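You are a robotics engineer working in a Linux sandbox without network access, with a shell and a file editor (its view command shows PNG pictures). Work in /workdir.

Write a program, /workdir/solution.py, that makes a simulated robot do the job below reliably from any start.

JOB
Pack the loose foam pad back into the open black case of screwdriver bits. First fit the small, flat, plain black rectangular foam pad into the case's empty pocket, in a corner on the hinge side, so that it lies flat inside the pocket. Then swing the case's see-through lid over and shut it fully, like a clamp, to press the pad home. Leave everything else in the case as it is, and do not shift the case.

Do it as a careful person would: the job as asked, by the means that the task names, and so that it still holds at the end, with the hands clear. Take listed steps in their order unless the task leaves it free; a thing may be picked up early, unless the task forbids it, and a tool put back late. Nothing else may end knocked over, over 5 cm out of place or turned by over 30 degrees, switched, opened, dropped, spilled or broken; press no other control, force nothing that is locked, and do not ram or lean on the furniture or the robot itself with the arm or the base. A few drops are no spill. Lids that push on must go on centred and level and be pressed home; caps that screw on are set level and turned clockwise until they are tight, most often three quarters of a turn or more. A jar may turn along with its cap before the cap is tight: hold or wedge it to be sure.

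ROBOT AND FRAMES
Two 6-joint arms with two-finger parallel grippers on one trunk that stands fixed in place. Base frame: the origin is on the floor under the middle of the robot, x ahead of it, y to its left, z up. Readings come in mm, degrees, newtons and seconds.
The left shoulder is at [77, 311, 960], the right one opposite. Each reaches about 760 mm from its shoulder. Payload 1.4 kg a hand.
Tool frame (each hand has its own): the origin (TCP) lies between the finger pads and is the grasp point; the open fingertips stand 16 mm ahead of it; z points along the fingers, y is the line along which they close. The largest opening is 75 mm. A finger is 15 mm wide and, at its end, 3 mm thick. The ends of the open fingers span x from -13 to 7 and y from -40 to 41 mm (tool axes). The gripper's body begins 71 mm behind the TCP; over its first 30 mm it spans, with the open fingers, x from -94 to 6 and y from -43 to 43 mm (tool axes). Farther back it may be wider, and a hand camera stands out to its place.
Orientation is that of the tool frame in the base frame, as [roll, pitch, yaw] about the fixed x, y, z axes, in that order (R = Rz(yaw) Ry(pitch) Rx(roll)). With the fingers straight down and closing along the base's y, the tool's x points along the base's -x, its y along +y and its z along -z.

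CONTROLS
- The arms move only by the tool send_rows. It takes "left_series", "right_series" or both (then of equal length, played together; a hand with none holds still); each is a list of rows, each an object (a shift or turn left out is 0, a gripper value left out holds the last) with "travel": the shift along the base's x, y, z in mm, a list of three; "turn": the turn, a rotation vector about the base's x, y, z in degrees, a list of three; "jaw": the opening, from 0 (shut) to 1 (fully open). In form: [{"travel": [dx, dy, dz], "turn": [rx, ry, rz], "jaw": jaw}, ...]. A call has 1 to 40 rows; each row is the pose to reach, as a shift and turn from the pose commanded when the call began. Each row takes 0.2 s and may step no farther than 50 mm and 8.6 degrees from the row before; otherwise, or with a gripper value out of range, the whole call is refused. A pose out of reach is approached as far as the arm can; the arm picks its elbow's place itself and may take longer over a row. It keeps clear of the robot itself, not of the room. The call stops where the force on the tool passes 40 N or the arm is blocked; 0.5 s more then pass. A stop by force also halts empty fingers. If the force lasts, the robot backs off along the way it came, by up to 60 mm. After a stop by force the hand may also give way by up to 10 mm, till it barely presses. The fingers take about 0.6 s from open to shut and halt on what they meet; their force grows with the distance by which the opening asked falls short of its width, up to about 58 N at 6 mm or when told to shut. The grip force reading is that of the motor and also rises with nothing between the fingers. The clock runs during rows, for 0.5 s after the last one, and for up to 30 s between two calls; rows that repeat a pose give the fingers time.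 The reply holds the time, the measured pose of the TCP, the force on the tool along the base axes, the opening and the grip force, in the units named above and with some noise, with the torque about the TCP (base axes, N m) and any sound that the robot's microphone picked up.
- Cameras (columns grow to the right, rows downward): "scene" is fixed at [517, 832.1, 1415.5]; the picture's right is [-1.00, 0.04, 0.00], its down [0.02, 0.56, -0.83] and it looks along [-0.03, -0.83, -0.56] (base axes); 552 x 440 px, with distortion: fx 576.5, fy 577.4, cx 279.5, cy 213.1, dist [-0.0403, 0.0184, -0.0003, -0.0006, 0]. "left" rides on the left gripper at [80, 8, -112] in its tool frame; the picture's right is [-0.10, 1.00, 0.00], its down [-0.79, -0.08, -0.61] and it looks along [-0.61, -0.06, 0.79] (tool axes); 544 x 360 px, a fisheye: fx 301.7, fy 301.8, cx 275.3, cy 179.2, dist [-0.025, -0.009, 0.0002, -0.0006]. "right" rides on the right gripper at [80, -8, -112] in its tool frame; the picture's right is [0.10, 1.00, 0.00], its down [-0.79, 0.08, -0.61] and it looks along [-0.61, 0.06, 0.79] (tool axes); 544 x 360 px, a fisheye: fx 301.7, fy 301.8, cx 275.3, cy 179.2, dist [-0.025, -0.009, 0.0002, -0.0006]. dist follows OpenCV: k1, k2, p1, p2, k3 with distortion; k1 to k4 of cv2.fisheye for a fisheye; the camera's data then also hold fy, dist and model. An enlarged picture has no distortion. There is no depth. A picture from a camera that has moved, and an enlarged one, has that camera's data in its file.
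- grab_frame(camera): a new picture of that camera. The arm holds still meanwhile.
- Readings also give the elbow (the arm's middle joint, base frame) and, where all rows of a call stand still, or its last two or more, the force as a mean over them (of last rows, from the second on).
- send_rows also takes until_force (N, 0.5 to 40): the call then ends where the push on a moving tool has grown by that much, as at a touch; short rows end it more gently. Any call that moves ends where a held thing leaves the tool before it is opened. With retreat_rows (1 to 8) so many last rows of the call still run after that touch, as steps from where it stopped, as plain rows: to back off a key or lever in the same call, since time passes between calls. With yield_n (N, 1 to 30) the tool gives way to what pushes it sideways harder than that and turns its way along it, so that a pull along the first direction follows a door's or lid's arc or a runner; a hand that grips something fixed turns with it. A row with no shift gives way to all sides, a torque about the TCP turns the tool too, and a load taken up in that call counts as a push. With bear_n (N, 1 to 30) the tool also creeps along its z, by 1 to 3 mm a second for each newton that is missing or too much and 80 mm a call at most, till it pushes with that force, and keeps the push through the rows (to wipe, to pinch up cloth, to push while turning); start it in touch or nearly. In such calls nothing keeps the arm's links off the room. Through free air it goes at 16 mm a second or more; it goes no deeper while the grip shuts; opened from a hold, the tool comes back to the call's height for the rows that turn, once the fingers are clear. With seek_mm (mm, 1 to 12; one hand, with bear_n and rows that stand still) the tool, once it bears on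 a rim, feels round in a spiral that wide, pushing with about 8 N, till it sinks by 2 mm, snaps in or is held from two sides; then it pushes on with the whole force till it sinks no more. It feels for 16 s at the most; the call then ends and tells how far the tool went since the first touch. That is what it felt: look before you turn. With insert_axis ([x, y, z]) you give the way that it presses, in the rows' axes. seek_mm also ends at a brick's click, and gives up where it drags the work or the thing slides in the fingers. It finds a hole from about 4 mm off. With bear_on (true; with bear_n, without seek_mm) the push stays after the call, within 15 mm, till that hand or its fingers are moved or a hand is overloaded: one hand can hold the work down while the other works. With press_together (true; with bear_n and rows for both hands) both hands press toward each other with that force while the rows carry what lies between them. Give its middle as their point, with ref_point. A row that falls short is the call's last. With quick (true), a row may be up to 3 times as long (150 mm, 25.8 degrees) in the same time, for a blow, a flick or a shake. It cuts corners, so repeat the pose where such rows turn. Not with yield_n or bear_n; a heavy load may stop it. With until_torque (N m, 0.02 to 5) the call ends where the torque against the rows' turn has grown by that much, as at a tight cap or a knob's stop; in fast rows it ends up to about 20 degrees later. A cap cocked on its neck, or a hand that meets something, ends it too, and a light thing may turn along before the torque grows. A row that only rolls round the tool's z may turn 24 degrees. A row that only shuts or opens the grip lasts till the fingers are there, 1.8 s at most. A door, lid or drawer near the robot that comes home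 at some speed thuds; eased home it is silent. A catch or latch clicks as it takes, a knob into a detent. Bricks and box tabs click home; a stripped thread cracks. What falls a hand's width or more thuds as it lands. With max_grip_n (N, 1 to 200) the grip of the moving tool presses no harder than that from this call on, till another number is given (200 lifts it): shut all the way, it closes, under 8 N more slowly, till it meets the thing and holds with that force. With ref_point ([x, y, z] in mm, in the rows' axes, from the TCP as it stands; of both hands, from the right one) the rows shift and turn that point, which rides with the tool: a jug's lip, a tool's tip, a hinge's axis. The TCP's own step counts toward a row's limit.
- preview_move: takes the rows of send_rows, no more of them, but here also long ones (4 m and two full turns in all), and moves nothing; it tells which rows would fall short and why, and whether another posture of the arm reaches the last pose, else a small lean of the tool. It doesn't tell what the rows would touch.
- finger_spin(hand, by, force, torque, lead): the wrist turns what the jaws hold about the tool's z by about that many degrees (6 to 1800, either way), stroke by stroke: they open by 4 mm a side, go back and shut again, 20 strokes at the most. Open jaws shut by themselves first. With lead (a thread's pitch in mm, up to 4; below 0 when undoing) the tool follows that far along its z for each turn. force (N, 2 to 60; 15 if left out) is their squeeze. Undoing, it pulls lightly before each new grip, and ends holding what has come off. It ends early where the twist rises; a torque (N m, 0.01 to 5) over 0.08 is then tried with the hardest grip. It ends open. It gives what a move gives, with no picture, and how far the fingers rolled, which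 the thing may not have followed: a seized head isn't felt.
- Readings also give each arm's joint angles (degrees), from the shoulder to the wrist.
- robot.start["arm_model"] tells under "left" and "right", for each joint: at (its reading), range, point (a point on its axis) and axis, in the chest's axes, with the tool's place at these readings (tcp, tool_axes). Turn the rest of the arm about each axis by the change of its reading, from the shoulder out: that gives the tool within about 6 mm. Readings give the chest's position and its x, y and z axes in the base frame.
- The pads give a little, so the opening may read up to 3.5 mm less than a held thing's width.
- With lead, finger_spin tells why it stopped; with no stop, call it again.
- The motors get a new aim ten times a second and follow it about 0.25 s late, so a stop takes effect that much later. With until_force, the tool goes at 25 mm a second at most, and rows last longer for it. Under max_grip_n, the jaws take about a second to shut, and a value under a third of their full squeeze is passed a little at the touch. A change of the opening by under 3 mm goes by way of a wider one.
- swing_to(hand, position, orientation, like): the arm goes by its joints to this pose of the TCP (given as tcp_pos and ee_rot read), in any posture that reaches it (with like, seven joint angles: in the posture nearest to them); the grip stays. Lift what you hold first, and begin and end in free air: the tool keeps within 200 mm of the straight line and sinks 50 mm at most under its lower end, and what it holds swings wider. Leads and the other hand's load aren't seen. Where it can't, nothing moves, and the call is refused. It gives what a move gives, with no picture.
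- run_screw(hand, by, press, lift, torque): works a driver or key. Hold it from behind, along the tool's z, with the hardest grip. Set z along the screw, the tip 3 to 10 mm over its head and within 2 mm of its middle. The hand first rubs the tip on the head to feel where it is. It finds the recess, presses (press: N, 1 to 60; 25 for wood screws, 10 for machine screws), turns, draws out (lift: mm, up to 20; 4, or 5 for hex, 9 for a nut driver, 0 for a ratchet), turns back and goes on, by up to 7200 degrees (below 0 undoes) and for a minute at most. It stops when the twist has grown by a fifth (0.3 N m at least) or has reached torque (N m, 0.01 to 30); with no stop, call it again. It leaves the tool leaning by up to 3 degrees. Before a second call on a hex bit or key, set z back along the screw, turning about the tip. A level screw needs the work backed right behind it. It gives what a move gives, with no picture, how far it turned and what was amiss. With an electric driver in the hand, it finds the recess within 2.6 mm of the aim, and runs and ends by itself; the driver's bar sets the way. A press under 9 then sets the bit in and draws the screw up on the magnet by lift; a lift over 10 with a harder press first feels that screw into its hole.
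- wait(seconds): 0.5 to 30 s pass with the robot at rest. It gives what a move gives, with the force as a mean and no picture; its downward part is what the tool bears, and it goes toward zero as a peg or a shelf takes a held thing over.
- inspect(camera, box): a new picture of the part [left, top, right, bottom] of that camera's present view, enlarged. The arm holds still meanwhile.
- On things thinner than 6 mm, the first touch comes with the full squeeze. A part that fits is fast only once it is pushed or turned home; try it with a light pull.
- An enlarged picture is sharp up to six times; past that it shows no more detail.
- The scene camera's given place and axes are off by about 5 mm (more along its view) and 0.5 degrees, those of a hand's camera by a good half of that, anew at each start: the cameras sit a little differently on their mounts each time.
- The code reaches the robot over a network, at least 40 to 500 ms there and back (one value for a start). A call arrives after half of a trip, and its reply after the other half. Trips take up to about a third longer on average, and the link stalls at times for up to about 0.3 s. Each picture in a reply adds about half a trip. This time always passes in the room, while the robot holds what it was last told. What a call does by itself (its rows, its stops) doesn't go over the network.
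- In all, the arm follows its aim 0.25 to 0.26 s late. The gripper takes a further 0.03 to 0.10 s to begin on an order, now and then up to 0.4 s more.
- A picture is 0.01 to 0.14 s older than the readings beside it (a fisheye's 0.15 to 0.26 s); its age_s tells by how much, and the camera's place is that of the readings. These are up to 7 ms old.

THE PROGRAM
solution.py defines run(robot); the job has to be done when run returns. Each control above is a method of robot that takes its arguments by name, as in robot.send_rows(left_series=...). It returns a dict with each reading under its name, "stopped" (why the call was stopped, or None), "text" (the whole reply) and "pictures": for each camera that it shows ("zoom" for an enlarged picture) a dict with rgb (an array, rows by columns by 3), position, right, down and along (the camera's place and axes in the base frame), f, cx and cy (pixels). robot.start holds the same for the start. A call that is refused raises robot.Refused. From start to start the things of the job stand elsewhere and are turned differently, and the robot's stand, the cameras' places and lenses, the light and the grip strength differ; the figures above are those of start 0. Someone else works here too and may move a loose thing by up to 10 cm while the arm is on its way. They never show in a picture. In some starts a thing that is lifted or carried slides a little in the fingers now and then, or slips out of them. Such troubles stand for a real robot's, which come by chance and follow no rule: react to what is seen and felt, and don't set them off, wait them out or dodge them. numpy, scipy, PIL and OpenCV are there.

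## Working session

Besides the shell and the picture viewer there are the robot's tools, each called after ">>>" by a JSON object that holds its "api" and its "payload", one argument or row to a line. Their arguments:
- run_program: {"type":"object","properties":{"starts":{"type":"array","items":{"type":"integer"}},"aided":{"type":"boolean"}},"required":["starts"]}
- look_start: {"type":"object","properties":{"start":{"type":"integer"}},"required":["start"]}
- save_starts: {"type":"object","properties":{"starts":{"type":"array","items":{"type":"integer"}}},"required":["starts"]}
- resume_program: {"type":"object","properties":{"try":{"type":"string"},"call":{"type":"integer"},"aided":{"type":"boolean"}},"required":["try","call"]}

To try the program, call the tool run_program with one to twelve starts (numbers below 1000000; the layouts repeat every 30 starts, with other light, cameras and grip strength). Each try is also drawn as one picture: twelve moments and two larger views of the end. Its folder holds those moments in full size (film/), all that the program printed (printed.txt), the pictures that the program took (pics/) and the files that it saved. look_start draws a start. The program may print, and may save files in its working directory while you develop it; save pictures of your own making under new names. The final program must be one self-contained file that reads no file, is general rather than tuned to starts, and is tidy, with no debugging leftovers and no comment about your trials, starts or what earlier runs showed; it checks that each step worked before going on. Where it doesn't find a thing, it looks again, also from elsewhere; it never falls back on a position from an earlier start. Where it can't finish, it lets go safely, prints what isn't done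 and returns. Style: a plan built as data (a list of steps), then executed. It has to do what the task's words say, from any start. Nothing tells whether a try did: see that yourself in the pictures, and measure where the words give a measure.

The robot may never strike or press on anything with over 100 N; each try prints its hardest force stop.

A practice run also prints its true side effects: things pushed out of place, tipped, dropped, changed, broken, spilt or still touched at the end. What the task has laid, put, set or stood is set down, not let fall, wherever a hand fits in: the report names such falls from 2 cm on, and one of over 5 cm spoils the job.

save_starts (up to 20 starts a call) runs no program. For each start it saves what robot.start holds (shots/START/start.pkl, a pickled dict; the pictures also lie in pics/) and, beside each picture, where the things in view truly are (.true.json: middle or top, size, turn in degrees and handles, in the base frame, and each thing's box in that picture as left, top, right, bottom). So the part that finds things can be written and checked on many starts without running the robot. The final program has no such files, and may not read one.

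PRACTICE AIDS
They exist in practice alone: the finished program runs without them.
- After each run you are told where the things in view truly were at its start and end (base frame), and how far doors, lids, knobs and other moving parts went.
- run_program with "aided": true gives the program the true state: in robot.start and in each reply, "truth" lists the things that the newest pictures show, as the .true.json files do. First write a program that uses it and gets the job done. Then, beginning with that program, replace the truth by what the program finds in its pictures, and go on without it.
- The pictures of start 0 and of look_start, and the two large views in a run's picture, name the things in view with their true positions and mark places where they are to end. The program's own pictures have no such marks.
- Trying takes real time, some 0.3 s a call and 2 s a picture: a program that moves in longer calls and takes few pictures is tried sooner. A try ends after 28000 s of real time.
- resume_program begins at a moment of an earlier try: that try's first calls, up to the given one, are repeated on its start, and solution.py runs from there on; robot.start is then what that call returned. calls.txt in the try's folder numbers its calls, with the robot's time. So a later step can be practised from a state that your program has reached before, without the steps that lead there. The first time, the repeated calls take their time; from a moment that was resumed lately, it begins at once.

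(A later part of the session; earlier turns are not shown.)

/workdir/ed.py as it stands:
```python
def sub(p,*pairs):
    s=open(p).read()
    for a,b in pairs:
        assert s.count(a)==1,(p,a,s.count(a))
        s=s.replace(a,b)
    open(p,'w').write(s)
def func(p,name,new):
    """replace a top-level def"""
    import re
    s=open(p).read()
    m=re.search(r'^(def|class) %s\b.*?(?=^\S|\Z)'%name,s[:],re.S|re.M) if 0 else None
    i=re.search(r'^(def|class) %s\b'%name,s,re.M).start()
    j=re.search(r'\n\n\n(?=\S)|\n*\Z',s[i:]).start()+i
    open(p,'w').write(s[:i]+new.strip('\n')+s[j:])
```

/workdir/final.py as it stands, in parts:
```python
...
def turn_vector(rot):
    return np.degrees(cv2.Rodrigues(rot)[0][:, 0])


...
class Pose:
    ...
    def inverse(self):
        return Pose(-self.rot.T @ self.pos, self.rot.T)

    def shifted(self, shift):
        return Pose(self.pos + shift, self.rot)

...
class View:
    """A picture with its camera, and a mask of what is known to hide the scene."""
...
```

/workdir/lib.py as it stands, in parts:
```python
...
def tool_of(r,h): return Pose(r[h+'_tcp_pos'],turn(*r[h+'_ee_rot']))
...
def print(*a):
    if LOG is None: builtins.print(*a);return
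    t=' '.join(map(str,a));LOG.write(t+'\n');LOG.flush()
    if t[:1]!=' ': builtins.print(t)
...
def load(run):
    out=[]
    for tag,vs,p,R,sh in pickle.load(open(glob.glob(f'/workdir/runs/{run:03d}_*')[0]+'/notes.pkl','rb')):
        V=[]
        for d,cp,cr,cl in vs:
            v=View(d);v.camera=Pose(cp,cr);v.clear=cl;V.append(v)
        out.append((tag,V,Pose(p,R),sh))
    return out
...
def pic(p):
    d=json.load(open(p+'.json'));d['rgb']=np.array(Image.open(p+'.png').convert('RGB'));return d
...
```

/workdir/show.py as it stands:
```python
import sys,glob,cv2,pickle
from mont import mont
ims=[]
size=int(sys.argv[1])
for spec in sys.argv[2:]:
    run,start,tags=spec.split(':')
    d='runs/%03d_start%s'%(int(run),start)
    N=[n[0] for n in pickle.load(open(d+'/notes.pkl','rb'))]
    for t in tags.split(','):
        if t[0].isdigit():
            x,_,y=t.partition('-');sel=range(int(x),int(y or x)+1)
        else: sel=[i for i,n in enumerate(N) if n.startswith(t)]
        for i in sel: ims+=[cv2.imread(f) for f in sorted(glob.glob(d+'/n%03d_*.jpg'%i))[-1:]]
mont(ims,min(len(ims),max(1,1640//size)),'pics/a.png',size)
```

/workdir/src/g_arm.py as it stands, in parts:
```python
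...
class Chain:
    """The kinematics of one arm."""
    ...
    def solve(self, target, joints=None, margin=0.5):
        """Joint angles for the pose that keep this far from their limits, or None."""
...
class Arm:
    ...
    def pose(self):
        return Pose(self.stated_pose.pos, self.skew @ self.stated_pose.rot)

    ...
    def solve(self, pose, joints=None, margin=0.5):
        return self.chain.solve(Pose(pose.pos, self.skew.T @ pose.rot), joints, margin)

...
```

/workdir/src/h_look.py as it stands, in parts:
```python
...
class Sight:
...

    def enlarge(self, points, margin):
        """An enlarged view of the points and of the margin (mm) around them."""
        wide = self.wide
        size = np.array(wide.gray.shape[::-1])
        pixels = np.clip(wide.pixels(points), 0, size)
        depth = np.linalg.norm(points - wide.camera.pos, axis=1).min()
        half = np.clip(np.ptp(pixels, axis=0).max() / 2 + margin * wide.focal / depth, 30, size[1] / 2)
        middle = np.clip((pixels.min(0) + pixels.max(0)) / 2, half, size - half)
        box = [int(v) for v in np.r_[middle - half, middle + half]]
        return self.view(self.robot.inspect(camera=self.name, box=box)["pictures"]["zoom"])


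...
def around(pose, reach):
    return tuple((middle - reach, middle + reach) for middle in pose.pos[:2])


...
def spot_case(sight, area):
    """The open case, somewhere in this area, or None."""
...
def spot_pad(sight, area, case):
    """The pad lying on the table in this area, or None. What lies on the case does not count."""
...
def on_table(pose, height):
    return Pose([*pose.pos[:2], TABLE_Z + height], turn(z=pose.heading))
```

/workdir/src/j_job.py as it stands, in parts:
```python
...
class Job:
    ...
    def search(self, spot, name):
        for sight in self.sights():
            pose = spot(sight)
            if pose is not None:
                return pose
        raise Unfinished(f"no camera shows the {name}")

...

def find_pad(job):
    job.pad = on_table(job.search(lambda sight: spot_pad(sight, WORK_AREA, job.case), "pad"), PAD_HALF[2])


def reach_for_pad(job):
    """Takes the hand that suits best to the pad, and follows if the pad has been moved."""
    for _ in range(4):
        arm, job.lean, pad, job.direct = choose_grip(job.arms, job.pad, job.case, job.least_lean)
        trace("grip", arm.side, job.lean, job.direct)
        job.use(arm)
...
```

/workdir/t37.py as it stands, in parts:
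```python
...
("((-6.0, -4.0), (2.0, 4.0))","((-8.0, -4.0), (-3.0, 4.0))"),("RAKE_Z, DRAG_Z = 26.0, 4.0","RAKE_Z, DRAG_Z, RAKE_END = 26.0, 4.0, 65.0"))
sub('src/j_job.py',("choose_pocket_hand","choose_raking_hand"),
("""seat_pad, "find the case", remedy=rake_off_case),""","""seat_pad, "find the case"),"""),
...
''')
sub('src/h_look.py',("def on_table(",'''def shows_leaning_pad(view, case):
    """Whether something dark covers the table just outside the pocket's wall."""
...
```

```bash
cd /workdir && cp -r src bak/src_042 && python - <<'E'
from ed import sub,func
sub('src/h_look.py',('''    def enlarge(self, points, margin):''','''    def anchor(self, seen, known):
        """Corrects the camera's place so that a thing seen at one pose comes to its known pose."""
        shift = known @ seen.inverse()
        self.correction, self.covers = shift @ self.correction, [shift(c) for c in self.covers]

    def enlarge(self, points, margin):'''))
func('src/j_job.py','find_pad','''def find_pad(job):
    def spot(sight):
        case = spot_case(sight, around(job.case, 50)) if isinstance(sight, HandSight) else None
        if case is not None:
            sight.anchor(case, job.case)
        return spot_pad(sight, WORK_AREA, job.case)

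    job.pad = on_table(job.search(spot, "pad"), PAD_HALF[2])
''')
E
sed -n '/^def find_pad/,/^def reach_for_pad/p' src/j_job.py
python - <<'E'
import glob,json,pickle,numpy as np
for s in range(30):
    f=f'/workdir/shots/{s}/start.pkl'
    try: d=pickle.load(open(f,'rb'))
    except Exception as e: print(s,e); continue
    t=json.load(open(glob.glob(f'/workdir/shots/{s}/pics/*scene.true.json')[0]))
    t=t if isinstance(t,list) else t.get('things',t)
    c=[x for x in t if 'case' in x['name']]
    print(s,np.round(d['pictures']['scene']['position']),[(x['name'],x.get('centre')) for x in c][:1])
E
```

```text
def find_pad(job):
    def spot(sight):
        case = spot_case(sight, around(job.case, 50)) if isinstance(sight, HandSight) else None
        if case is not None:
            sight.anchor(case, job.case)
        return spot_pad(sight, WORK_AREA, job.case)

    job.pad = on_table(job.search(spot, "pad"), PAD_HALF[2])


def reach_for_pad(job):
0 [ 517.  832. 1416.] [('bit case pocket', None)]
1 [ 840. -230. 1496.] [('bit case pocket', None)]
2 [ 623. -532. 1328.] [('bit case pocket', None)]
3 [ 923. -286. 1862.] [('bit case pocket', None)]
4 [ 858. -425. 1412.] [('bit case pocket', None)]
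5 [ 181.  507. 1566.] [('bit case pocket', None)]
6 [ 842. -281. 1399.] [('bit case pocket', None)]
7 [ 878.  -67. 1441.] [('bit case pocket', None)]
8 [1112.  136. 1368.] [('bit case pocket', None)]
9 [ 887.  264. 1582.] [('bit case pocket', None)]
10 [ 495.  765. 1466.] [('bit case pocket', None)]
11 [ 850. -297. 1430.] [('bit case pocket', None)]
12 [ 687.  595. 1569.] [('bit case pocket', None)]
13 [ 787.  348. 1464.] [('bit case pocket', None)]
14 [ 555.  647. 1527.] [('bit case pocket', None)]
15 [ 762.  560. 1541.] [('bit case pocket', None)]
16 [ 326.  650. 1540.] [('bit case pocket', None)]
17 [ 571.  569. 1291.] [('bit case pocket', None)]
18 [ 674.  816. 1325.] [('bit case pocket', None)]
19 [ 648.  703. 1412.] [('bit case pocket', None)]
20 [ 498.  714. 1485.] [('bit case pocket', None)]
21 [ 877. -228. 1488.] [('bit case pocket', None)]
22 [1037. -105. 1291.] [('bit case pocket', None)]
23 [1279.   68. 1649.] [('bit case pocket', None)]
24 [ 848.  510. 1712.] [('bit case pocket', None)]
25 [ 987.  -31. 1299.] [('bit case pocket', None)]
26 [ 657.  677. 1446.] [('bit case pocket', None)]
27 [1127.  200. 1312.] [('bit case pocket', None)]
28 [ 737.  615. 1762.] [('bit case pocket', None)]
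29 [ 158. -637. 1288.] [('bit case pocket', None)]
```

```bash
cd /workdir && echo '[[-8,42,0],[-5,38,0],[-10,46,0],[-3,50,0],[-8,40,0],[-5,44,0]]' > drops.json && rm -f locks/* && cp dropsol.py solution.py && python -c "import lib"
```

```text
(no output)
```

>>> {"api": "run_program", "payload": {
  "starts": [46,2,4,29,6,11],
  "aided": true
}}

```text
start 46: the program ran to its end; ended at 526 s after 387 calls; force stops 0; side effects: none; picture: runs/043_start46/film.png
truly, at the start (base frame, mm): foam pad middle [557.0, 39.0, 724.0], turned 73.0 degrees; bit case pocket top [592.0, -90.0, 723.0], turned -90.0 degrees; bit case lid middle [657.0, -150.0, 778.0], turned to 123.8 degrees (shut 0.0, open 180.0); small opening pick middle [540.0, -89.0, 733.0], turned -90.0 degrees; bit magnetiser middle [547.0, -90.0, 727.0], turned -90.0 degrees; cross bit middle [533.0, -117.0, 737.0], turned -90.0 degrees; square bit middle [533.0, -189.0, 737.0], turned -90.0 degrees; hex bit middle [533.0, -181.0, 737.0], turned -90.0 degrees; square bit middle [533.0, -197.0, 737.0], turned -90.0 degrees; hex bit middle [533.0, -173.0, 737.0], turned -90.0 degrees; square bit middle [533.0, -205.0, 737.0], turned -90.0 degrees; hex bit middle [533.0, -165.0, 737.0], turned -90.0 degrees; star bit middle [533.0, -157.0, 737.0], turned -90.0 degrees; flat bit middle [533.0, -221.0, 737.0], turned -90.0 degrees; star bit middle [533.0, -149.0, 737.0], turned -90.0 degrees; cross bit middle [545.0, -125.0, 737.0], turned -90.0 degrees
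truly, at the end (base frame, mm): foam pad middle [593.0, -91.0, 727.0], turned 90.0 degrees; bit case pocket top [592.0, -90.0, 723.0], turned -90.0 degrees; bit case lid middle [568.0, -150.0, 753.0], turned to -0.0 degrees (shut 0.0, open 180.0); blue brush middle [420.0, 513.0, 723.0], turned -82.0 degrees; plastic spudger middle [460.0, 510.0, 722.0], turned -94.0 degrees; alcohol pad middle [540.0, 500.0, 734.0], turned -90.0 degrees; flat bit middle [533.0, -221.0, 737.0], turned -90.0 degrees; flat bit middle [533.0, -213.0, 737.0], turned -90.0 degrees; flat bit middle [545.0, -221.0, 737.0], turned -90.0 degrees; square bit middle [533.0, -205.0, 737.0], turned -90.0 degrees; flat bit middle [545.0, -213.0, 737.0], turned -90.0 degrees; square bit middle [533.0, -197.0, 737.0], turned -90.0 degrees; square bit middle [545.0, -205.0, 737.0], turned -90.0 degrees; flat bit middle [557.0, -221.0, 737.0], turned -90.0 degrees; square bit middle [533.0, -189.0, 737.0], turned -90.0 degrees; flat bit middle [557.0, -213.0, 737.0], turned -90.0 degrees
truly, parts that move: bit case lid turns from 0 (shut) to 180 (open) degrees: 123.8 at the start, -0 to 123.9 on the way, -0 at the end
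drop at [-8, 40, 0]
bring the pad to the case: the pad needs another grip
dropped (array([-7., 41.,  4.]), 94.0, 0)
lower the pad into the pocket: dropped on purpose
bring the pad to the case: the pad has slipped out
find room to grip the pad: neither hand can grip the pad where it lies
feel that the pad lies flat: the pad is not in the pocket
find room to grip the pad: neither hand can grip the pad where it lies
feel that the pad lies flat: the pad is not in the pocket
bring the pad to the case: the pad needs another grip
grip the pad: the fingers do not take the pad at the right height

start 2: the program ran to its end; ended at 503 s after 283 calls; force stops 0; side effects: case foam was not pressed home; picture: runs/043_start2/film.png
truly, at the start (base frame, mm): foam pad middle [555.0, 242.0, 724.0], turned 47.0 degrees; bit case pocket top [542.0, -40.0, 723.0], turned -90.0 degrees; bit case lid middle [607.0, -100.0, 778.0], turned to 123.8 degrees (shut 0.0, open 180.0); square bit middle [483.0, -155.0, 737.0], turned -90.0 degrees; square bit middle [483.0, -147.0, 737.0], turned -90.0 degrees; flat bit middle [483.0, -163.0, 737.0], turned -90.0 degrees; square bit middle [483.0, -139.0, 737.0], turned -90.0 degrees; flat bit middle [483.0, -171.0, 737.0], turned -90.0 degrees; hex bit middle [483.0, -131.0, 737.0], turned -90.0 degrees; hex bit middle [483.0, -123.0, 737.0], turned -90.0 degrees; hex bit middle [483.0, -115.0, 737.0], turned -90.0 degrees; star bit middle [483.0, -107.0, 737.0], turned -90.0 degrees; star bit middle [483.0, -99.0, 737.0], turned -90.0 degrees; square bit middle [495.0, -155.0, 737.0], turned -90.0 degrees; square bit middle [495.0, -147.0, 737.0], turned -90.0 degrees; flat bit middle [495.0, -163.0, 737.0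], turned -90.0 degrees
truly, at the end (base frame, mm): foam pad middle [558.0, 57.0, 724.0], turned 89.0 degrees; bit case pocket top [542.0, -40.0, 723.0], turned -90.0 degrees; bit case lid middle [607.0, -100.0, 778.0], turned to 123.8 degrees (shut 0.0, open 180.0); blue brush middle [370.0, 563.0, 723.0], turned -82.0 degrees; plastic spudger middle [410.0, 560.0, 722.0], turned -94.0 degrees; alcohol pad middle [490.0, 550.0, 734.0], turned -90.0 degrees; flat bit middle [483.0, -171.0, 737.0], turned -90.0 degrees; flat bit middle [483.0, -163.0, 737.0], turned -90.0 degrees; flat bit middle [495.0, -171.0, 737.0], turned -90.0 degrees; square bit middle [483.0, -155.0, 737.0], turned -90.0 degrees; flat bit middle [495.0, -163.0, 737.0], turned -90.0 degrees; flat bit middle [507.0, -171.0, 737.0], turned -90.0 degrees; square bit middle [483.0, -147.0, 737.0], turned -90.0 degrees; square bit middle [495.0, -155.0, 737.0], turned -90.0 degrees; flat bit middle [507.0, -163.0, 737.0], turned -90.0 degrees; flat bit middle [520.0, -171.0, 737.0], turned -90.0 degrees
truly, parts that move: bit case lid turns from 0 (shut) to 180 (open) degrees: 123.8 at the start, 123.8 to 123.8 on the way, 123.8 at the end
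drop at [-3, 50, 0]
dropped (array([-4., 48.,  4.]), 89.0, 0)
lower the pad into the pocket: dropped on purpose
bring the pad to the case: the pad has slipped out
find room to grip the pad: neither hand can grip the pad where it lies
feel that the pad lies flat: the pad is not in the pocket
reach for the pad: the right arm finds no clear way to [516.  61. 797.]
reach for the pad: the right arm finds no clear way to [516.  61. 797.]
reach for the pad: the right arm finds no clear way to [516.  61. 797.]
reach for the pad: the right arm finds no clear way to [516.  61. 797.]
reach for the pad: the right arm finds no clear way to [516.  61. 797.]
reach for the pad: the right arm finds no clear way to [516.  61. 797.]
reach for the pad: the right arm finds no clear way to [516.  61. 797.]
reach for the pad: the right arm finds no clear way to [516.  61. 797.]
reach for the pad: the right arm finds no clear way to [516.  61. 797.]
reach for the pad: the right arm finds no clear way to [516.  61. 797.]
reach for the pad: the right arm finds no clear way to [516.  61. 797.]
reach for the pad: the right arm finds no clear way to [516.  61. 797.]
reach for the pad: the right arm finds no clear way to [516.  61. 797.]
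Not done: reach for the pad; grip the pad; bring the pad to the case; lower the pad into the pocket; let go of the pad; feel that the pad lies flat; look at the case afresh; swing the lid over; shut the lid fully

start 4: the program ran to its end; ended at 206 s after 168 calls; force stops 0; side effects: none; picture: runs/043_start4/film.png
truly, at the start (base frame, mm): foam pad middle [510.0, 196.0, 724.0], turned -148.0 degrees; bit case pocket top [592.0, -40.0, 723.0], turned -90.0 degrees; bit case lid middle [657.0, -100.0, 778.0], turned to 123.8 degrees (shut 0.0, open 180.0); flat bit middle [533.0, -171.0, 737.0], turned -90.0 degrees; square bit middle [533.0, -139.0, 737.0], turned -90.0 degrees; flat bit middle [557.0, -163.0, 737.0], turned -90.0 degrees; blue brush middle [420.0, 563.0, 723.0], turned -82.0 degrees; square bit middle [582.0, -147.0, 737.0], turned -90.0 degrees; bit case middle [571.0, -110.0, 731.0], turned -90.0 degrees; flat bit middle [594.0, -163.0, 737.0], turned -90.0 degrees; small opening pick middle [540.0, -39.0, 733.0], turned -90.0 degrees; plastic spudger middle [460.0, 560.0, 722.0], turned -94.0 degrees; hex bit middle [594.0, -131.0, 737.0], turned -90.0 degrees; flat bit middle [606.0, -163.0, 737.0], turned -90.0 degrees; bit magnetiser middle [547.0, -40.0, 727.0], turned -90.0 degrees; square bit middle [606.0, -147.0, 737.0], turned -90.0 degrees
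truly, at the end (base frame, mm): foam pad middle [591.0, -40.0, 727.0], turned -90.0 degrees; bit case pocket top [592.0, -40.0, 723.0], turned -90.0 degrees; bit case lid middle [568.0, -100.0, 753.0], turned to -0.0 degrees (shut 0.0, open 180.0); blue brush middle [420.0, 563.0, 723.0], turned -82.0 degrees; plastic spudger middle [460.0, 560.0, 722.0], turned -94.0 degrees; alcohol pad middle [540.0, 550.0, 734.0], turned -90.0 degrees; flat bit middle [533.0, -171.0, 737.0], turned -90.0 degrees; flat bit middle [533.0, -163.0, 737.0], turned -90.0 degrees; flat bit middle [545.0, -171.0, 737.0], turned -90.0 degrees; square bit middle [533.0, -155.0, 737.0], turned -90.0 degrees; flat bit middle [545.0, -163.0, 737.0], turned -90.0 degrees; square bit middle [533.0, -147.0, 737.0], turned -90.0 degrees; flat bit middle [557.0, -171.0, 737.0], turned -90.0 degrees; square bit middle [545.0, -155.0, 737.0], turned -90.0 degrees; square bit middle [533.0, -139.0, 737.0], turned -90.0 degrees; flat bit middle [557.0, -163.0, 737.0], turned -90.0 degrees
truly, parts that move: bit case lid turns from 0 (shut) to 180 (open) degrees: 123.8 at the start, -0 to 124 on the way, -0 at the end
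drop at [-8, 42, 0]
bring the pad to the case: the pad needs another grip
lower the pad into the pocket: the hand camera has lost the case

start 29: the program ran to its end; ended at 788 s after 368 calls; force stops 0; side effects: none; picture: runs/043_start29/film.png
truly, at the start (base frame, mm): foam pad middle [395.0, 52.0, 724.0], turned 108.0 degrees; bit case pocket top [542.0, -40.0, 723.0], turned -90.0 degrees; bit case lid middle [607.0, -100.0, 778.0], turned to 123.8 degrees (shut 0.0, open 180.0); small opening pick middle [490.0, -39.0, 733.0], turned -90.0 degrees; bit magnetiser middle [497.0, -40.0, 727.0], turned -90.0 degrees; star bit middle [495.0, -99.0, 737.0], turned -90.0 degrees; flat bit middle [483.0, -163.0, 737.0], turned -90.0 degrees; square bit middle [483.0, -155.0, 737.0], turned -90.0 degrees; flat bit middle [483.0, -171.0, 737.0], turned -90.0 degrees; square bit middle [483.0, -147.0, 737.0], turned -90.0 degrees; square bit middle [483.0, -139.0, 737.0], turned -90.0 degrees; hex bit middle [483.0, -131.0, 737.0], turned -90.0 degrees; star bit middle [508.0, -91.0, 737.0], turned -90.0 degrees; hex bit middle [483.0, -115.0, 737.0], turned -90.0 degrees; star bit middle [495.0, -107.0, 737.0], turned -90.0 degrees; star bit middle [508.0, -99.0, 737.0], turned -90.0 degrees
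truly, at the end (base frame, mm): foam pad middle [541.0, -41.0, 727.0], turned 90.0 degrees; bit case pocket top [542.0, -40.0, 723.0], turned -90.0 degrees; bit case lid middle [518.0, -100.0, 753.0], turned to -0.0 degrees (shut 0.0, open 180.0); blue brush middle [370.0, 563.0, 723.0], turned -82.0 degrees; plastic spudger middle [410.0, 560.0, 722.0], turned -94.0 degrees; alcohol pad middle [490.0, 550.0, 734.0], turned -90.0 degrees; flat bit middle [483.0, -171.0, 737.0], turned -90.0 degrees; flat bit middle [483.0, -163.0, 737.0], turned -90.0 degrees; flat bit middle [495.0, -171.0, 737.0], turned -90.0 degrees; square bit middle [483.0, -155.0, 737.0], turned -90.0 degrees; flat bit middle [495.0, -163.0, 737.0], turned -90.0 degrees; flat bit middle [507.0, -171.0, 737.0], turned -90.0 degrees; square bit middle [483.0, -147.0, 737.0], turned -90.0 degrees; square bit middle [495.0, -155.0, 737.0], turned -90.0 degrees; flat bit middle [507.0, -163.0, 737.0], turned -90.0 degrees; flat bit middle [520.0, -171.0, 737.0], turned -90.0 degrees
truly, parts that move: bit case lid turns from 0 (shut) to 180 (open) degrees: 123.8 at the start, -0 to 123.8 on the way, -0 at the end
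drop at [-10, 46, 0]
grip the pad: the pad is not where it should be
dropped (array([-12.,  43.,   4.]), 88.0, 0)
lower the pad into the pocket: dropped on purpose
bring the pad to the case: the pad has slipped out
find room to grip the pad: neither hand can grip the pad where it lies
feel that the pad lies flat: the pad is not in the pocket
find room to grip the pad: neither hand can grip the pad where it lies
feel that the pad lies flat: the pad is not in the pocket

start 6: the program ran to its end; ended at 338 s after 222 calls; force stops 0; side effects: none; picture: runs/043_start6/film.png
truly, at the start (base frame, mm): foam pad middle [514.0, 245.0, 724.0], turned 20.0 degrees; bit case pocket top [542.0, 10.0, 723.0], turned -90.0 degrees; bit case lid middle [607.0, -50.0, 778.0], turned to 123.8 degrees (shut 0.0, open 180.0); flat bit middle [483.0, -121.0, 737.0], turned -90.0 degrees; flat bit middle [483.0, -113.0, 737.0], turned -90.0 degrees; square bit middle [483.0, -97.0, 737.0], turned -90.0 degrees; flat bit middle [495.0, -121.0, 737.0], turned -90.0 degrees; flat bit middle [495.0, -113.0, 737.0], turned -90.0 degrees; square bit middle [495.0, -105.0, 737.0], turned -90.0 degrees; flat bit middle [508.0, -121.0, 737.0], turned -90.0 degrees; flat bit middle [507.0, -113.0, 737.0], turned -90.0 degrees; square bit middle [507.0, -105.0, 737.0], turned -90.0 degrees; square bit middle [507.0, -97.0, 737.0], turned -90.0 degrees; square bit middle [508.0, -89.0, 737.0], turned -90.0 degrees; flat bit middle [520.0, -121.0, 737.0], turned -90.0 degrees; hex bit middle [508.0, -73.0, 737.0], turned -90.0 degrees
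truly, at the end (base frame, mm): foam pad middle [541.0, 10.0, 727.0], turned -90.0 degrees; bit case pocket top [542.0, 10.0, 723.0], turned -90.0 degrees; bit case lid middle [519.0, -50.0, 753.0], turned to -0.0 degrees (shut 0.0, open 180.0); blue brush middle [370.0, 613.0, 723.0], turned -82.0 degrees; plastic spudger middle [410.0, 610.0, 722.0], turned -94.0 degrees; alcohol pad middle [490.0, 600.0, 734.0], turned -90.0 degrees; flat bit middle [483.0, -121.0, 737.0], turned -90.0 degrees; flat bit middle [483.0, -113.0, 737.0], turned -90.0 degrees; flat bit middle [495.0, -121.0, 737.0], turned -90.0 degrees; flat bit middle [495.0, -113.0, 737.0], turned -90.0 degrees; square bit middle [483.0, -105.0, 737.0], turned -90.0 degrees; flat bit middle [507.0, -121.0, 737.0], turned -90.0 degrees; solid state drive middle [470.0, -700.0, 727.0], turned -92.0 degrees; square bit middle [495.0, -105.0, 737.0], turned -90.0 degrees; laptop battery middle [380.0, -740.0, 728.0], turned -89.0 degrees; square bit middle [483.0, -97.0, 737.0], turned -90.0 degrees
truly, parts that move: bit case lid turns from 0 (shut) to 180 (open) degrees: 123.8 at the start, -0 to 123.8 on the way, -0 at the end
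drop at [-5, 38, 0]
dropped (array([-5., 34., 15.]), 93.0, 49)
lower the pad into the pocket: dropped on purpose
bring the pad to the case: the pad has slipped out
find the pad: no camera shows the pad
feel that the pad lies flat: the pad is not in the pocket

start 11: the program ran to its end; ended at 241 s after 192 calls; force stops 0; side effects: none; picture: runs/043_start11/film.png
truly, at the start (base frame, mm): foam pad middle [459.0, 183.0, 724.0], turned -20.0 degrees; bit case pocket top [542.0, -40.0, 723.0], turned -90.0 degrees; bit case lid middle [607.0, -100.0, 778.0], turned to 123.8 degrees (shut 0.0, open 180.0); small opening pick middle [490.0, -39.0, 733.0], turned -90.0 degrees; blue brush middle [370.0, 563.0, 723.0], turned -82.0 degrees; bit magnetiser middle [497.0, -40.0, 727.0], turned -90.0 degrees; bit case middle [521.0, -110.0, 731.0], turned -90.0 degrees; plastic spudger middle [410.0, 560.0, 722.0], turned -94.0 degrees; alcohol pad middle [490.0, 550.0, 734.0], turned -90.0 degrees; power adapter middle [625.0, -100.0, 749.0], turned 0.0 degrees; microfibre cloth middle [424.0, 748.0, 721.0]
truly, at the end (base frame, mm): foam pad middle [546.0, 39.0, 724.0], turned -93.0 degrees; bit case pocket top [542.0, -40.0, 723.0], turned -90.0 degrees; bit case lid middle [607.0, -100.0, 778.0], turned to 123.8 degrees (shut 0.0, open 180.0); bit magnetiser middle [497.0, -40.0, 727.0], turned -90.0 degrees; small opening pick middle [490.0, -39.0, 733.0], turned -90.0 degrees; cross bit middle [544.0, -67.0, 737.0], turned -90.0 degrees; cross bit middle [532.0, -67.0, 737.0], turned -90.0 degrees; cross bit middle [556.0, -67.0, 737.0], turned -90.0 degrees; cross bit middle [520.0, -67.0, 737.0], turned -90.0 degrees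; cross bit middle [508.0, -67.0, 737.0], turned -90.0 degrees; cross bit middle [544.0, -75.0, 737.0], turned -90.0 degrees; cross bit middle [532.0, -75.0, 737.0], turned -90.0 degrees; cross bit middle [556.0, -75.0, 737.0], turned -90.0 degrees; cross bit middle [495.0, -67.0, 737.0], turned -90.0 degrees; cross bit middle [520.0, -75.0, 737.0], turned -90.0 degrees; cross bit middle [508.0, -75.0, 737.0], turned -90.0 degrees
truly, parts that move: bit case lid turns from 0 (shut) to 180 (open) degrees: 123.8 at the start, 123.8 to 123.8 on the way, 123.8 at the end
drop at [-5, 44, 0]
dropped (array([-4., 43.,  4.]), -90.0, 0)
lower the pad into the pocket: dropped on purpose
bring the pad to the case: the pad has slipped out
find room to grip the pad: neither hand can grip the pad where it lies
feel that the pad lies flat: the pad is not in the pocket
find room to grip the pad: neither hand can grip the pad where it lies
feel that the pad lies flat: the pad is not in the pocket
grip the pad: the fingers do not hold the pad
find the case: the right arm cannot reach [551.  36. 791.]
find the case: the right arm cannot reach [551.  36. 791.]
find the case: the right arm cannot reach [551.  36. 791.]
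find the case: the right arm cannot reach [551.  36. 791.]
find the case: the right arm cannot reach [551.  36. 791.]
find the case: the right arm cannot reach [551.  36. 791.]
find the case: the right arm cannot reach [551.  36. 791.]
find the case: the right arm cannot reach [551.  36. 791.]
find the case: the right arm cannot reach [551.  36. 791.]
find the case: the right arm cannot reach [551.  36. 791.]
take the hands away: the right arm cannot reach [551.  36. 791.]
Not done: find the case; find the pad; find room to grip the pad; reach for the pad; grip the pad; bring the pad to the case; lower the pad into the pocket; let go of the pad; feel that the pad lies flat; look at the case afresh; swing the lid over; shut the lid fully
```

```bash
cd /workdir && grep -v "lead off\|settle\|true pad" runs/043_start2/log.txt | sed -n '/dropped (/,$p' | head -70; echo ......; grep -v "lead off\|true pad" runs/043_start11/log.txt | tac | sed '/== reach for the pad/q' | tac | head -70
```

```text
dropped (array([-4., 48.,  4.]), 89.0, 0)
lower the pad into the pocket: dropped on purpose
    == bring the pad to the case bring_pad
bring the pad to the case: the pad has slipped out
    == find the case find_case
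    travel left 0.0 0.0 15
  spot case pos [537.23 -38.9  721.96] rot [-0.    0.39] hd 0.6 share 0.83
    label 1.0 24.085066
    == find the pad find_pad
  spot pad pos [ 629.6  -139.14  723.83] rot [0.   0.01] hd 45.6 share 0.43
  spot pad pos [532.54 -21.76 722.27] rot [0.05 0.15] hd 0.4 share 0.52
  spot pad pos [482.02 -69.78 735.34] rot [ 0.05 -0.02] hd 90.4 share 0.57
  spot pad pos [ 629.64 -139.23  724.03] rot [0.   0.01] hd 45.6 share 0.44
  spot pad pos [532.68 -22.41 723.02] rot [0.08 0.15] hd 0.4 share 0.52
  spot pad pos [482.   -69.72 735.25] rot [ 0.05 -0.02] hd 90.4 share 0.57
    travel right 0.0 0.0 8
  spot case pos [539.62  -9.37 736.88] rot [ 4.32 -5.79] hd 34.1 share 0.46
  spot case pos [557.88 -18.05 737.79] rot [ 0.42 -7.11] hd 0.9 share 0.72
    label 0.0 1.4491428
  spot pad pos [ 505.52 -121.65  733.34] rot [-5.21 -0.04] hd 90.7 share 0.45
  spot pad pos [ 508.11 -143.43  731.37] rot [-5.66 -1.51] hd 94.9 share 0.35
    travel right 0.0 0.0 6
  spot case pos [554.09 -11.66 738.34] rot [ 2.28 -5.15] hd 0.8 share 0.95
    label 1.0 13.173161
  spot pad pos [525.76   6.07 732.3 ] rot [ 0.26 -0.62] hd -0.7 share 0.84
    == find room to grip the pad check_room
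find room to grip the pad: neither hand can grip the pad where it lies
    == find room to grip the pad drag_pad_clear
    travel right 0.0 0.0 6
  fingers pos [485.22  29.4  784.35] rot [172.53   0.22] hd -179.7 share 0.42
  spot case pos [540.58 -14.9  732.62] rot [ 3.49 -3.55] hd -0.9 share 0.81
    case [538.46 -16.68 731.9 ] skew [-3.48  3.56  1.41]
    travel right 0.0 0.0 5
  track case pos [540.88 -21.46 731.45] rot [-0.9  -1.34] hd 1.6 share 0.76
    rake from [-8.84 31.04  5.7 ]
  raked pos [539.41 -21.24 730.5 ] rot [0. 0.] hd 0.6 share 0.00
  >> lid raked (123.8, [569.0, -100.0, 742.0]) tip [-11.86  64.58   3.98] [-4.8 -5.6  1.9] None
    == feel that the pad lies flat feel_pad
  track case pos [541.21 -24.63 731.43] rot [-0.81  1.12] hd 0.4 share 0.89
  track case pos [540.4  -22.58 730.26] rot [ 0.31 -1.39] hd 0.8 share 0.87
    seat tips at [-11.56  -6.81  10.  ]
  track case pos [539.28 -21.39 730.74] rot [ 0.12 -0.07] hd 0.6 share 0.91
    seat tips at [-5.22 -0.48  6.42]
feel that the pad lies flat: the pad is not in the pocket
    == feel that the pad lies flat clear_pocket
    == find the case find_case
    travel right 0.0 0.0 15
  spot case pos [536.67 -36.44 719.27] rot [0.64 0.12] hd 0.3 share 0.92
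    label 1.0 24.01789
    == find the pad find_pad
  spot pad pos [552.8   59.98 724.48] rot [-0.1   0.13] hd -0.9 share 1.00
    == find room to grip the pad check_room
    == reach for the pad reach_for_pad
    grip right 38 True
    travel right 0.0 0.0 17
  fingers pos [513.4   62.78 799.33] rot [169.68   0.28] hd 178.9 share 0.40
  spot pad pos [589.28  89.28 716.86] rot [-3.72 -3.72] hd 89.4 share 0.69
  spot pad pos [606.32 -40.87 720.25] rot [ 1.02 -1.46] hd 86.5 share 0.84
reach for the pad: the right arm finds no clear way to [516.  61. 797.]
    == find the case find_case
    travel right 0.0 0.0 17
  spot case pos [536.54 -35.83 718.62] rot [0.81 0.  ] hd 0.3 share 0.92
    label 1.0 24.05139
    == find the pad find_pad
  spot pad pos [552.8   59.99 724.47] rot [-0.1   0.13] hd -0.9 share 1.00
    == find room to grip the pad check_room
    == reach for the pad reach_for_pad
    grip right 38 True
    travel right 0.0 0.0 17
  fingers pos [510.62  60.81 797.69] rot [169.73   0.24] hd 179.0 share 0.43
......
    == reach for the pad reach_for_pad
    grip right 32 True
    travel right 0.0 0.0 16
  fingers pos [502.67  37.48 796.84] rot [173.11   0.07] hd 177.4 share 0.40
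  spot pad pos [545.4   32.14 717.67] rot [-3.24  2.51] hd 0.6 share 1.00
    == grip the pad grip_pad
  fingers pos [543.18  34.62 747.92] rot [-172.98    0.21] hd -179.0 share 0.53
  track pad pos [553.02  36.57 721.75] rot [0.42 0.24] hd 0.5 share 1.00
    settle [ 1.34  0.58  2.49  0.42 -0.5   0.06]
    settle [ 0.14 -0.62 -5.41 -0.13  0.28 -0.02]
    settle [-0.66 -0.12 -1.01 -0.31  0.28 -0.02]
    settle [ 0.44 -1.02 -0.51 -0.04  0.19 -0.07]
  track pad pos [553.65  37.32 720.76] rot [-0.16 -0.1 ] hd 0.6 share 1.00
    settle [-0.25  0.52 -0.74 -0.11 -0.01 -0.06]
  track pad pos [554.69  36.89 720.79] rot [ 0. -0.] hd 0.5 share 1.00
  track pad pos [555.07  36.73 719.7 ] rot [-0.09 -1.8 ] hd 0.8 share 0.93
    grip along 4.7 height -1.5 cant 2.9 gap 30.2 force 8.9
  track pad pos [553.3   34.38 720.9 ] rot [0.07 0.02] hd 0.2 share 1.00
    settle [-4.26 -2.96 -6.08 -0.79  1.15  0.19]
    settle [ 1.14  0.14  3.82  0.15 -0.3  -0.25]
    settle [ 2.34  1.34  3.12  0.4  -0.4  -0.09]
    settle [ 1.64  1.24  4.12  0.14 -0.31 -0.05]
    settle [ 2.14  1.04  4.22  0.23 -0.4  -0.1 ]
    settle [ 2.14  1.04  4.22  0.23 -0.4  -0.1 ]
    settle [ 2.14  1.04  4.22  0.23 -0.4  -0.1 ]
    settle [ 4.34  3.04 10.52  0.97 -1.37 -0.13]
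  track pad pos [552.84  33.5  721.25] rot [ 0.11 -0.11] hd 0.2 share 1.00
    settle [-2.04 -1.33 -7.06 -0.59  0.84  0.08]
    settle [ 1.06  0.47  3.14  0.32 -0.33  0.05]
    settle [-2.14 -1.53 -1.86 -0.31  0.25  0.01]
    settle [-0.54 -0.53  0.44 -0.14  0.25  0.12]
  track pad pos [552.28  33.25 721.  ] rot [-0.15  0.07] hd 0.1 share 1.00
grip the pad: the fingers do not hold the pad
    == find the case find_case
find the case: the right arm cannot reach [551.  36. 791.]
    == find the case find_case
find the case: the right arm cannot reach [551.  36. 791.]
    == find the case find_case
find the case: the right arm cannot reach [551.  36. 791.]
    == find the case find_case
find the case: the right arm cannot reach [551.  36. 791.]
    == find the case find_case
find the case: the right arm cannot reach [551.  36. 791.]
    == find the case find_case
find the case: the right arm cannot reach [551.  36. 791.]
    == find the case find_case
find the case: the right arm cannot reach [551.  36. 791.]
    == find the case find_case
find the case: the right arm cannot reach [551.  36. 791.]
    == find the case find_case
find the case: the right arm cannot reach [551.  36. 791.]
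    == find the case find_case
find the case: the right arm cannot reach [551.  36. 791.]
    == take the hands away withdraw
take the hands away: the right arm cannot reach [551.  36. 791.]
Not done: find the case; find the pad; find room to grip the pad; reach for the pad; grip the pad; bring the pad to the case; lower the pad into the pocket; let go of the pad; feel that the pad lies flat; look at the case afresh; swing the lid over; shut the lid fully
```

```bash
cd /workdir && cat lib.py | head -90; python - <<'E'
import pickle,numpy as np
d=pickle.load(open('/workdir/shots/2/start.pkl','rb'))
m=d['arm_model']['right']
for k in ('at','range','point','axis'): print(k,np.round(m[k],2).tolist())
E
```

```text
import glob,pickle,json,os,sys
exec(''.join(open(f).read() for f in sorted(glob.glob('/workdir/src/*.py'))))
from mont import *
np.set_printoptions(precision=2,suppress=True,linewidth=200)
def draw(view,items,g=.6,reach=1.):
    a=br(view.rgb,g);a[view.clear==0]=a[view.clear==0]*np.array([1,.85,.85])
    for outline,pose in items:
        P,A,F,S=find_edges(view,outline(pose.inverse()(view.camera.pos)),pose,reach)
        for u,f,s in zip(view.pixels(P),F,S):
            cv2.circle(a,tuple(int(x) for x in u*16),16,(0,0,255) if np.isnan(f) else (0,255,0) if abs(f)<2*s+.15 else (0,200,255),-1,cv2.LINE_AA,4)
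    return a
def tool_of(r,h): return Pose(r[h+'_tcp_pos'],turn(*r[h+'_ee_rot']))
NOTES=[]
import builtins
LOG=None
def print(*a):
    if LOG is None: builtins.print(*a);return
    t=' '.join(map(str,a));LOG.write(t+'\n');LOG.flush()
    if t[:1]!=' ': builtins.print(t)
def note(tag,views,outline,pose,share):
    print(' ',tag,'pos',pose.pos,'rot',turn_vector(turn(z=-pose.heading)@pose.rot)[:2],'hd %.1f share %.2f'%(pose.heading,share))
    NOTES.append((tag,[(v.data,v.camera.pos,v.camera.rot,v.clear.copy()) for v in views],pose.pos,pose.rot,share))
    for k,v in enumerate(views):
        a=draw(v,[(outline,pose)]);cv2.putText(a,'%d %s %.2f'%(len(NOTES)-1,tag,share),(4,16),0,.55,(255,0,255),2)
        cv2.imwrite('n%03d_%d.jpg'%(len(NOTES)-1,k),a,[cv2.IMWRITE_JPEG_QUALITY,92])
def dump():
    pickle.dump(NOTES,open('notes.pkl','wb'))
def load(run):
    out=[]
    for tag,vs,p,R,sh in pickle.load(open(glob.glob(f'/workdir/runs/{run:03d}_*')[0]+'/notes.pkl','rb')):
        V=[]
        for d,cp,cr,cl in vs:
            v=View(d);v.camera=Pose(cp,cr);v.clear=cl;V.append(v)
        out.append((tag,V,Pose(p,R),sh))
    return out
def truth(rep,name):
    for t in rep.get('truth',[]):
        if t['name']==name: return t
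def trace(*a): print('   ',*a)

def POCKET(robot): return np.array(truth(robot.start,'bit case pocket')['top'])
def compare(job):
    if 'truth' not in job.robot.start: return
    r=job.robot.wait(seconds=.5) if False else job.robot.last
    tp=truth(r,'foam pad')
    if job.held is not None and job.gripping:
        rel=job.pad_in_case(job.arm.pose)
        print('  >> rel',rel.pos,turn_vector(rel.rot),'true',tp and (np.array(tp['centre'])-POCKET(job.robot)-[0,0,1.5],tp['yaw'],tp['tilt']))
    else: print('  >> true pad',tp and (np.array(tp['centre'])-POCKET(job.robot)-[0,0,1.5],tp['yaw'],tp['tilt']))
def peek(job,tag):
    if 'truth' not in job.robot.start: return
    s=HandSight(job.arm);r=job.robot.last
    note(tag,[s.wide],case_details,job.case,0)
    l=truth(job.robot.last,'bit case lid')
    print('  >> lid',tag,l and (l['now'],l['pivot']),'tip',(job.case.inverse()@job.arm.pose)(TIP_CORNER),job.arm.read('contact_force'),job.arm.reply['stopped'])
class Spy:
    def __init__(s,robot): s._r=robot;s.start=robot.start;s.Refused=robot.Refused;s.last=robot.start
    def __getattr__(s,n):
        f=getattr(s._r,n)
        def g(**k):
            r=s.last=f(**k)
            odd=[x for x in r['text'].split('\n') if any(w in x.lower() for w in('sound','heard','click','thud','reach','left the','slip','pressed')) and len(x)<200]
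            if r.get('stopped') or odd: print('  !!',n,r.get('stopped'),[x for x in odd if 'stopped' not in x],'t',r['t'],[(r[h+'_tcp_pos'],r[h+'_finger_gap']) for h in('left','right') if h+'_series' in k],truth(r,'foam pad'))
            return r
        return g
from PIL import Image
def pic(p):
    d=json.load(open(p+'.json'));d['rgb']=np.array(Image.open(p+'.png').convert('RGB'));return d
def loadn(run,start):
    out=[]
    for tag,vs,p,R,sh in pickle.load(open(f'/workdir/runs/{run:03d}_start{start}/notes.pkl','rb')):
        V=[]
        for d,cp,cr,cl in vs:
            v=View(d);v.camera=Pose(cp,cr);v.clear=cl;V.append(v)
        out.append((tag,V,Pose(p,R),sh))
    return out
def wide_of(run,start,v):
    """fisheye picture that goes with an enlarged view"""
    best=min(glob.glob(f'/workdir/runs/{run:03d}_start{start}/pics/*_[lr]*[0-9a-z]t.json'),key=lambda f:np.linalg.norm(np.array(json.load(open(f))['position'])-v.data['position']))
    w=View(pic(best[:-5]));w.camera=v.camera@View(v.data).camera.inverse()@w.camera
    return w
FORCE_PRESS=[0]*99

FORCE_SECOND=False
at [24.2, 25.61, 0.0, 81.97, 72.24, 89.44, 24.07]
range [[-148.0, 173.0], [-88.0, 118.0], [0.0, 0.0], [2.0, 175.0], [-88.0, 88.0], [2.0, 178.0], [-118.0, 118.0]]
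point [[60.0, -300.0, -40.9], [78.2, -291.8, 0.0], [78.2, -291.8, 0.0], [182.3, -245.0, 238.1], [411.9, -141.8, 221.3], [448.1, -125.6, 147.4], [412.1, -141.4, 112.0]]
axis [[0.0, 0.0, 1.0], [-0.41, 0.91, 0.0], [0.0, 0.0, 0.0], [-0.41, 0.91, 0.0], [-0.41, 0.91, 0.0], [-0.91, -0.41, -0.0], [-0.0, 0.01, -1.0]]
```

```bash
cd /workdir && tail -32 runs/043_start11/calls.txt | cut -c1-260; python - <<'E'
import pickle
N=pickle.load(open('/workdir/runs/043_start11/notes.pkl','rb'));print(len(N))
N=pickle.load(open('/workdir/runs/043_start2/notes.pkl','rb'));print([(i,n[0],round(n[4],2)) for i,n in enumerate(N)][30:70])
E
```

```text
161 213.9 s inspect
162 215.0 s send_rows
163 215.1 s grab_frame
164 215.2 s inspect
165 216.2 s send_rows
166 218.2 s send_rows
167 218.3 s grab_frame
168 218.4 s inspect
169 219.3 s send_rows
170 220.6 s send_rows
171 220.6 s grab_frame
172 220.8 s inspect
173 221.9 s send_rows
174 223.2 s send_rows
175 224.2 s send_rows
176 225.2 s send_rows
177 226.2 s send_rows
178 227.2 s send_rows
179 228.2 s send_rows
180 229.2 s send_rows
181 229.3 s grab_frame
182 229.4 s inspect
183 230.8 s send_rows
184 232.0 s send_rows
185 233.2 s send_rows
186 234.2 s send_rows
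187 234.3 s grab_frame
188 234.4 s inspect
189 235.4 s send_rows
190 238.8 s send_rows
191 239.6 s send_rows
192 240.6 s send_rows
47
[(30, 'track case', 0.76), (31, 'raked', 0), (32, 'track case', 0.89), (33, 'track case', 0.87), (34, 'track case', 0.91), (35, 'spot case', 0.92), (36, 'spot pad', 1.0), (37, 'fingers', 0.4), (38, 'spot pad', 0.69), (39, 'spot pad', 0.84), (40, 'spot case', 0.92), (41, 'spot pad', 1.0), (42, 'fingers', 0.43), (43, 'spot pad', 0.69), (44, 'spot pad', 0.84), (45, 'spot case', 0.92), (46, 'spot pad', 1.0), (47, 'fingers', 0.42), (48, 'spot pad', 0.69), (49, 'spot pad', 0.84), (50, 'spot case', 0.92), (51, 'spot pad', 1.0), (52, 'fingers', 0.42), (53, 'spot pad', 0.69), (54, 'spot pad', 0.84), (55, 'spot case', 0.92), (56, 'spot pad', 1.0), (57, 'fingers', 0.39), (58, 'spot pad', 0.69), (59, 'spot pad', 0.84), (60, 'spot case', 0.92), (61, 'spot pad', 1.0), (62, 'fingers', 0.44), (63, 'spot pad', 0.69), (64, 'spot pad', 0.84), (65, 'spot case', 0.92), (66, 'spot pad', 1.0), (67, 'fingers', 0.42), (68, 'spot pad', 0.69), (69, 'spot pad', 0.84)]
```

```bash
cd /workdir && python show.py 410 43:2:38-39 43:11:42-46 && ls runs/043_start11/film | head -20
```

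```text
00_0s.png
01_11s.png
02_33s.png
03_50s.png
04_61s.png
05_79s.png
06_105s.png
07_122s.png
08_156s.png
09_186s.png
10_214s.png
11_241s.png
```

View /workdir/pics/a.png

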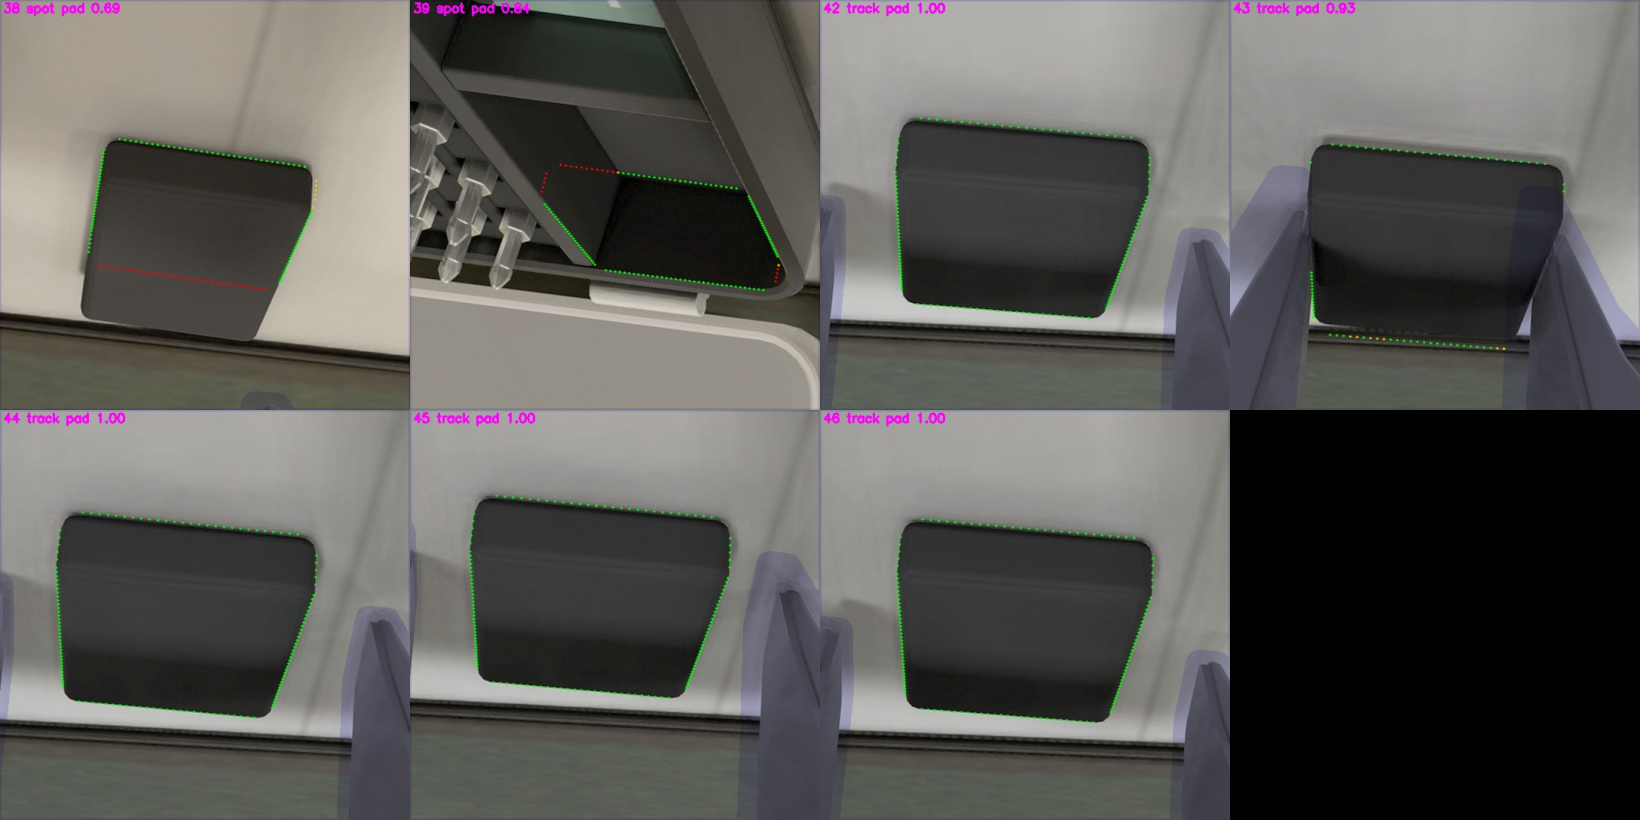

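```bash
cd /workdir && cat > t49.py <<'E'
from lib import *
d=pickle.load(open('shots/11/start.pkl','rb'))
ch=Chain(d,'right')
f=sorted(glob.glob('runs/043_start11/pics/*right.json'))[-1]
print(f)
cam=View(pic(f[:-5])).camera
t0=tool_of(d,'right');m=t0.inverse()@View(d['pictures']['right']).camera
tool=cam@m.inverse();print(tool.pos,turn_vector(tool.rot))
for h in (0,10,20,30,40,50,60):
    print(h,ch.solve(tool.shifted(h*UP),None,-30))
print(ch.limits.T)
E
python t49.py
```

```text
runs/043_start11/pics/214_right.json
[548.04  33.88 740.68] [ -1.1  150.26  -3.35]
0 [ 37.56  80.46  29.88  46.59 109.41  32.72]
10 [ 37.56  79.64  29.25  48.03 109.41  32.72]
20 [ 37.56  79.01  28.26  49.66 109.41  32.72]
30 [ 37.56  78.6   26.82  51.51 109.41  32.72]
40 [ 37.56  78.49  24.78  53.66 109.41  32.72]
50 [ 37.56  78.93  21.61  56.39 109.41  32.72]
60 None
[[-148.  -88.    2.  -88.    2. -118.]
 [ 173.  118.  175.   88.  178.  118.]]
```

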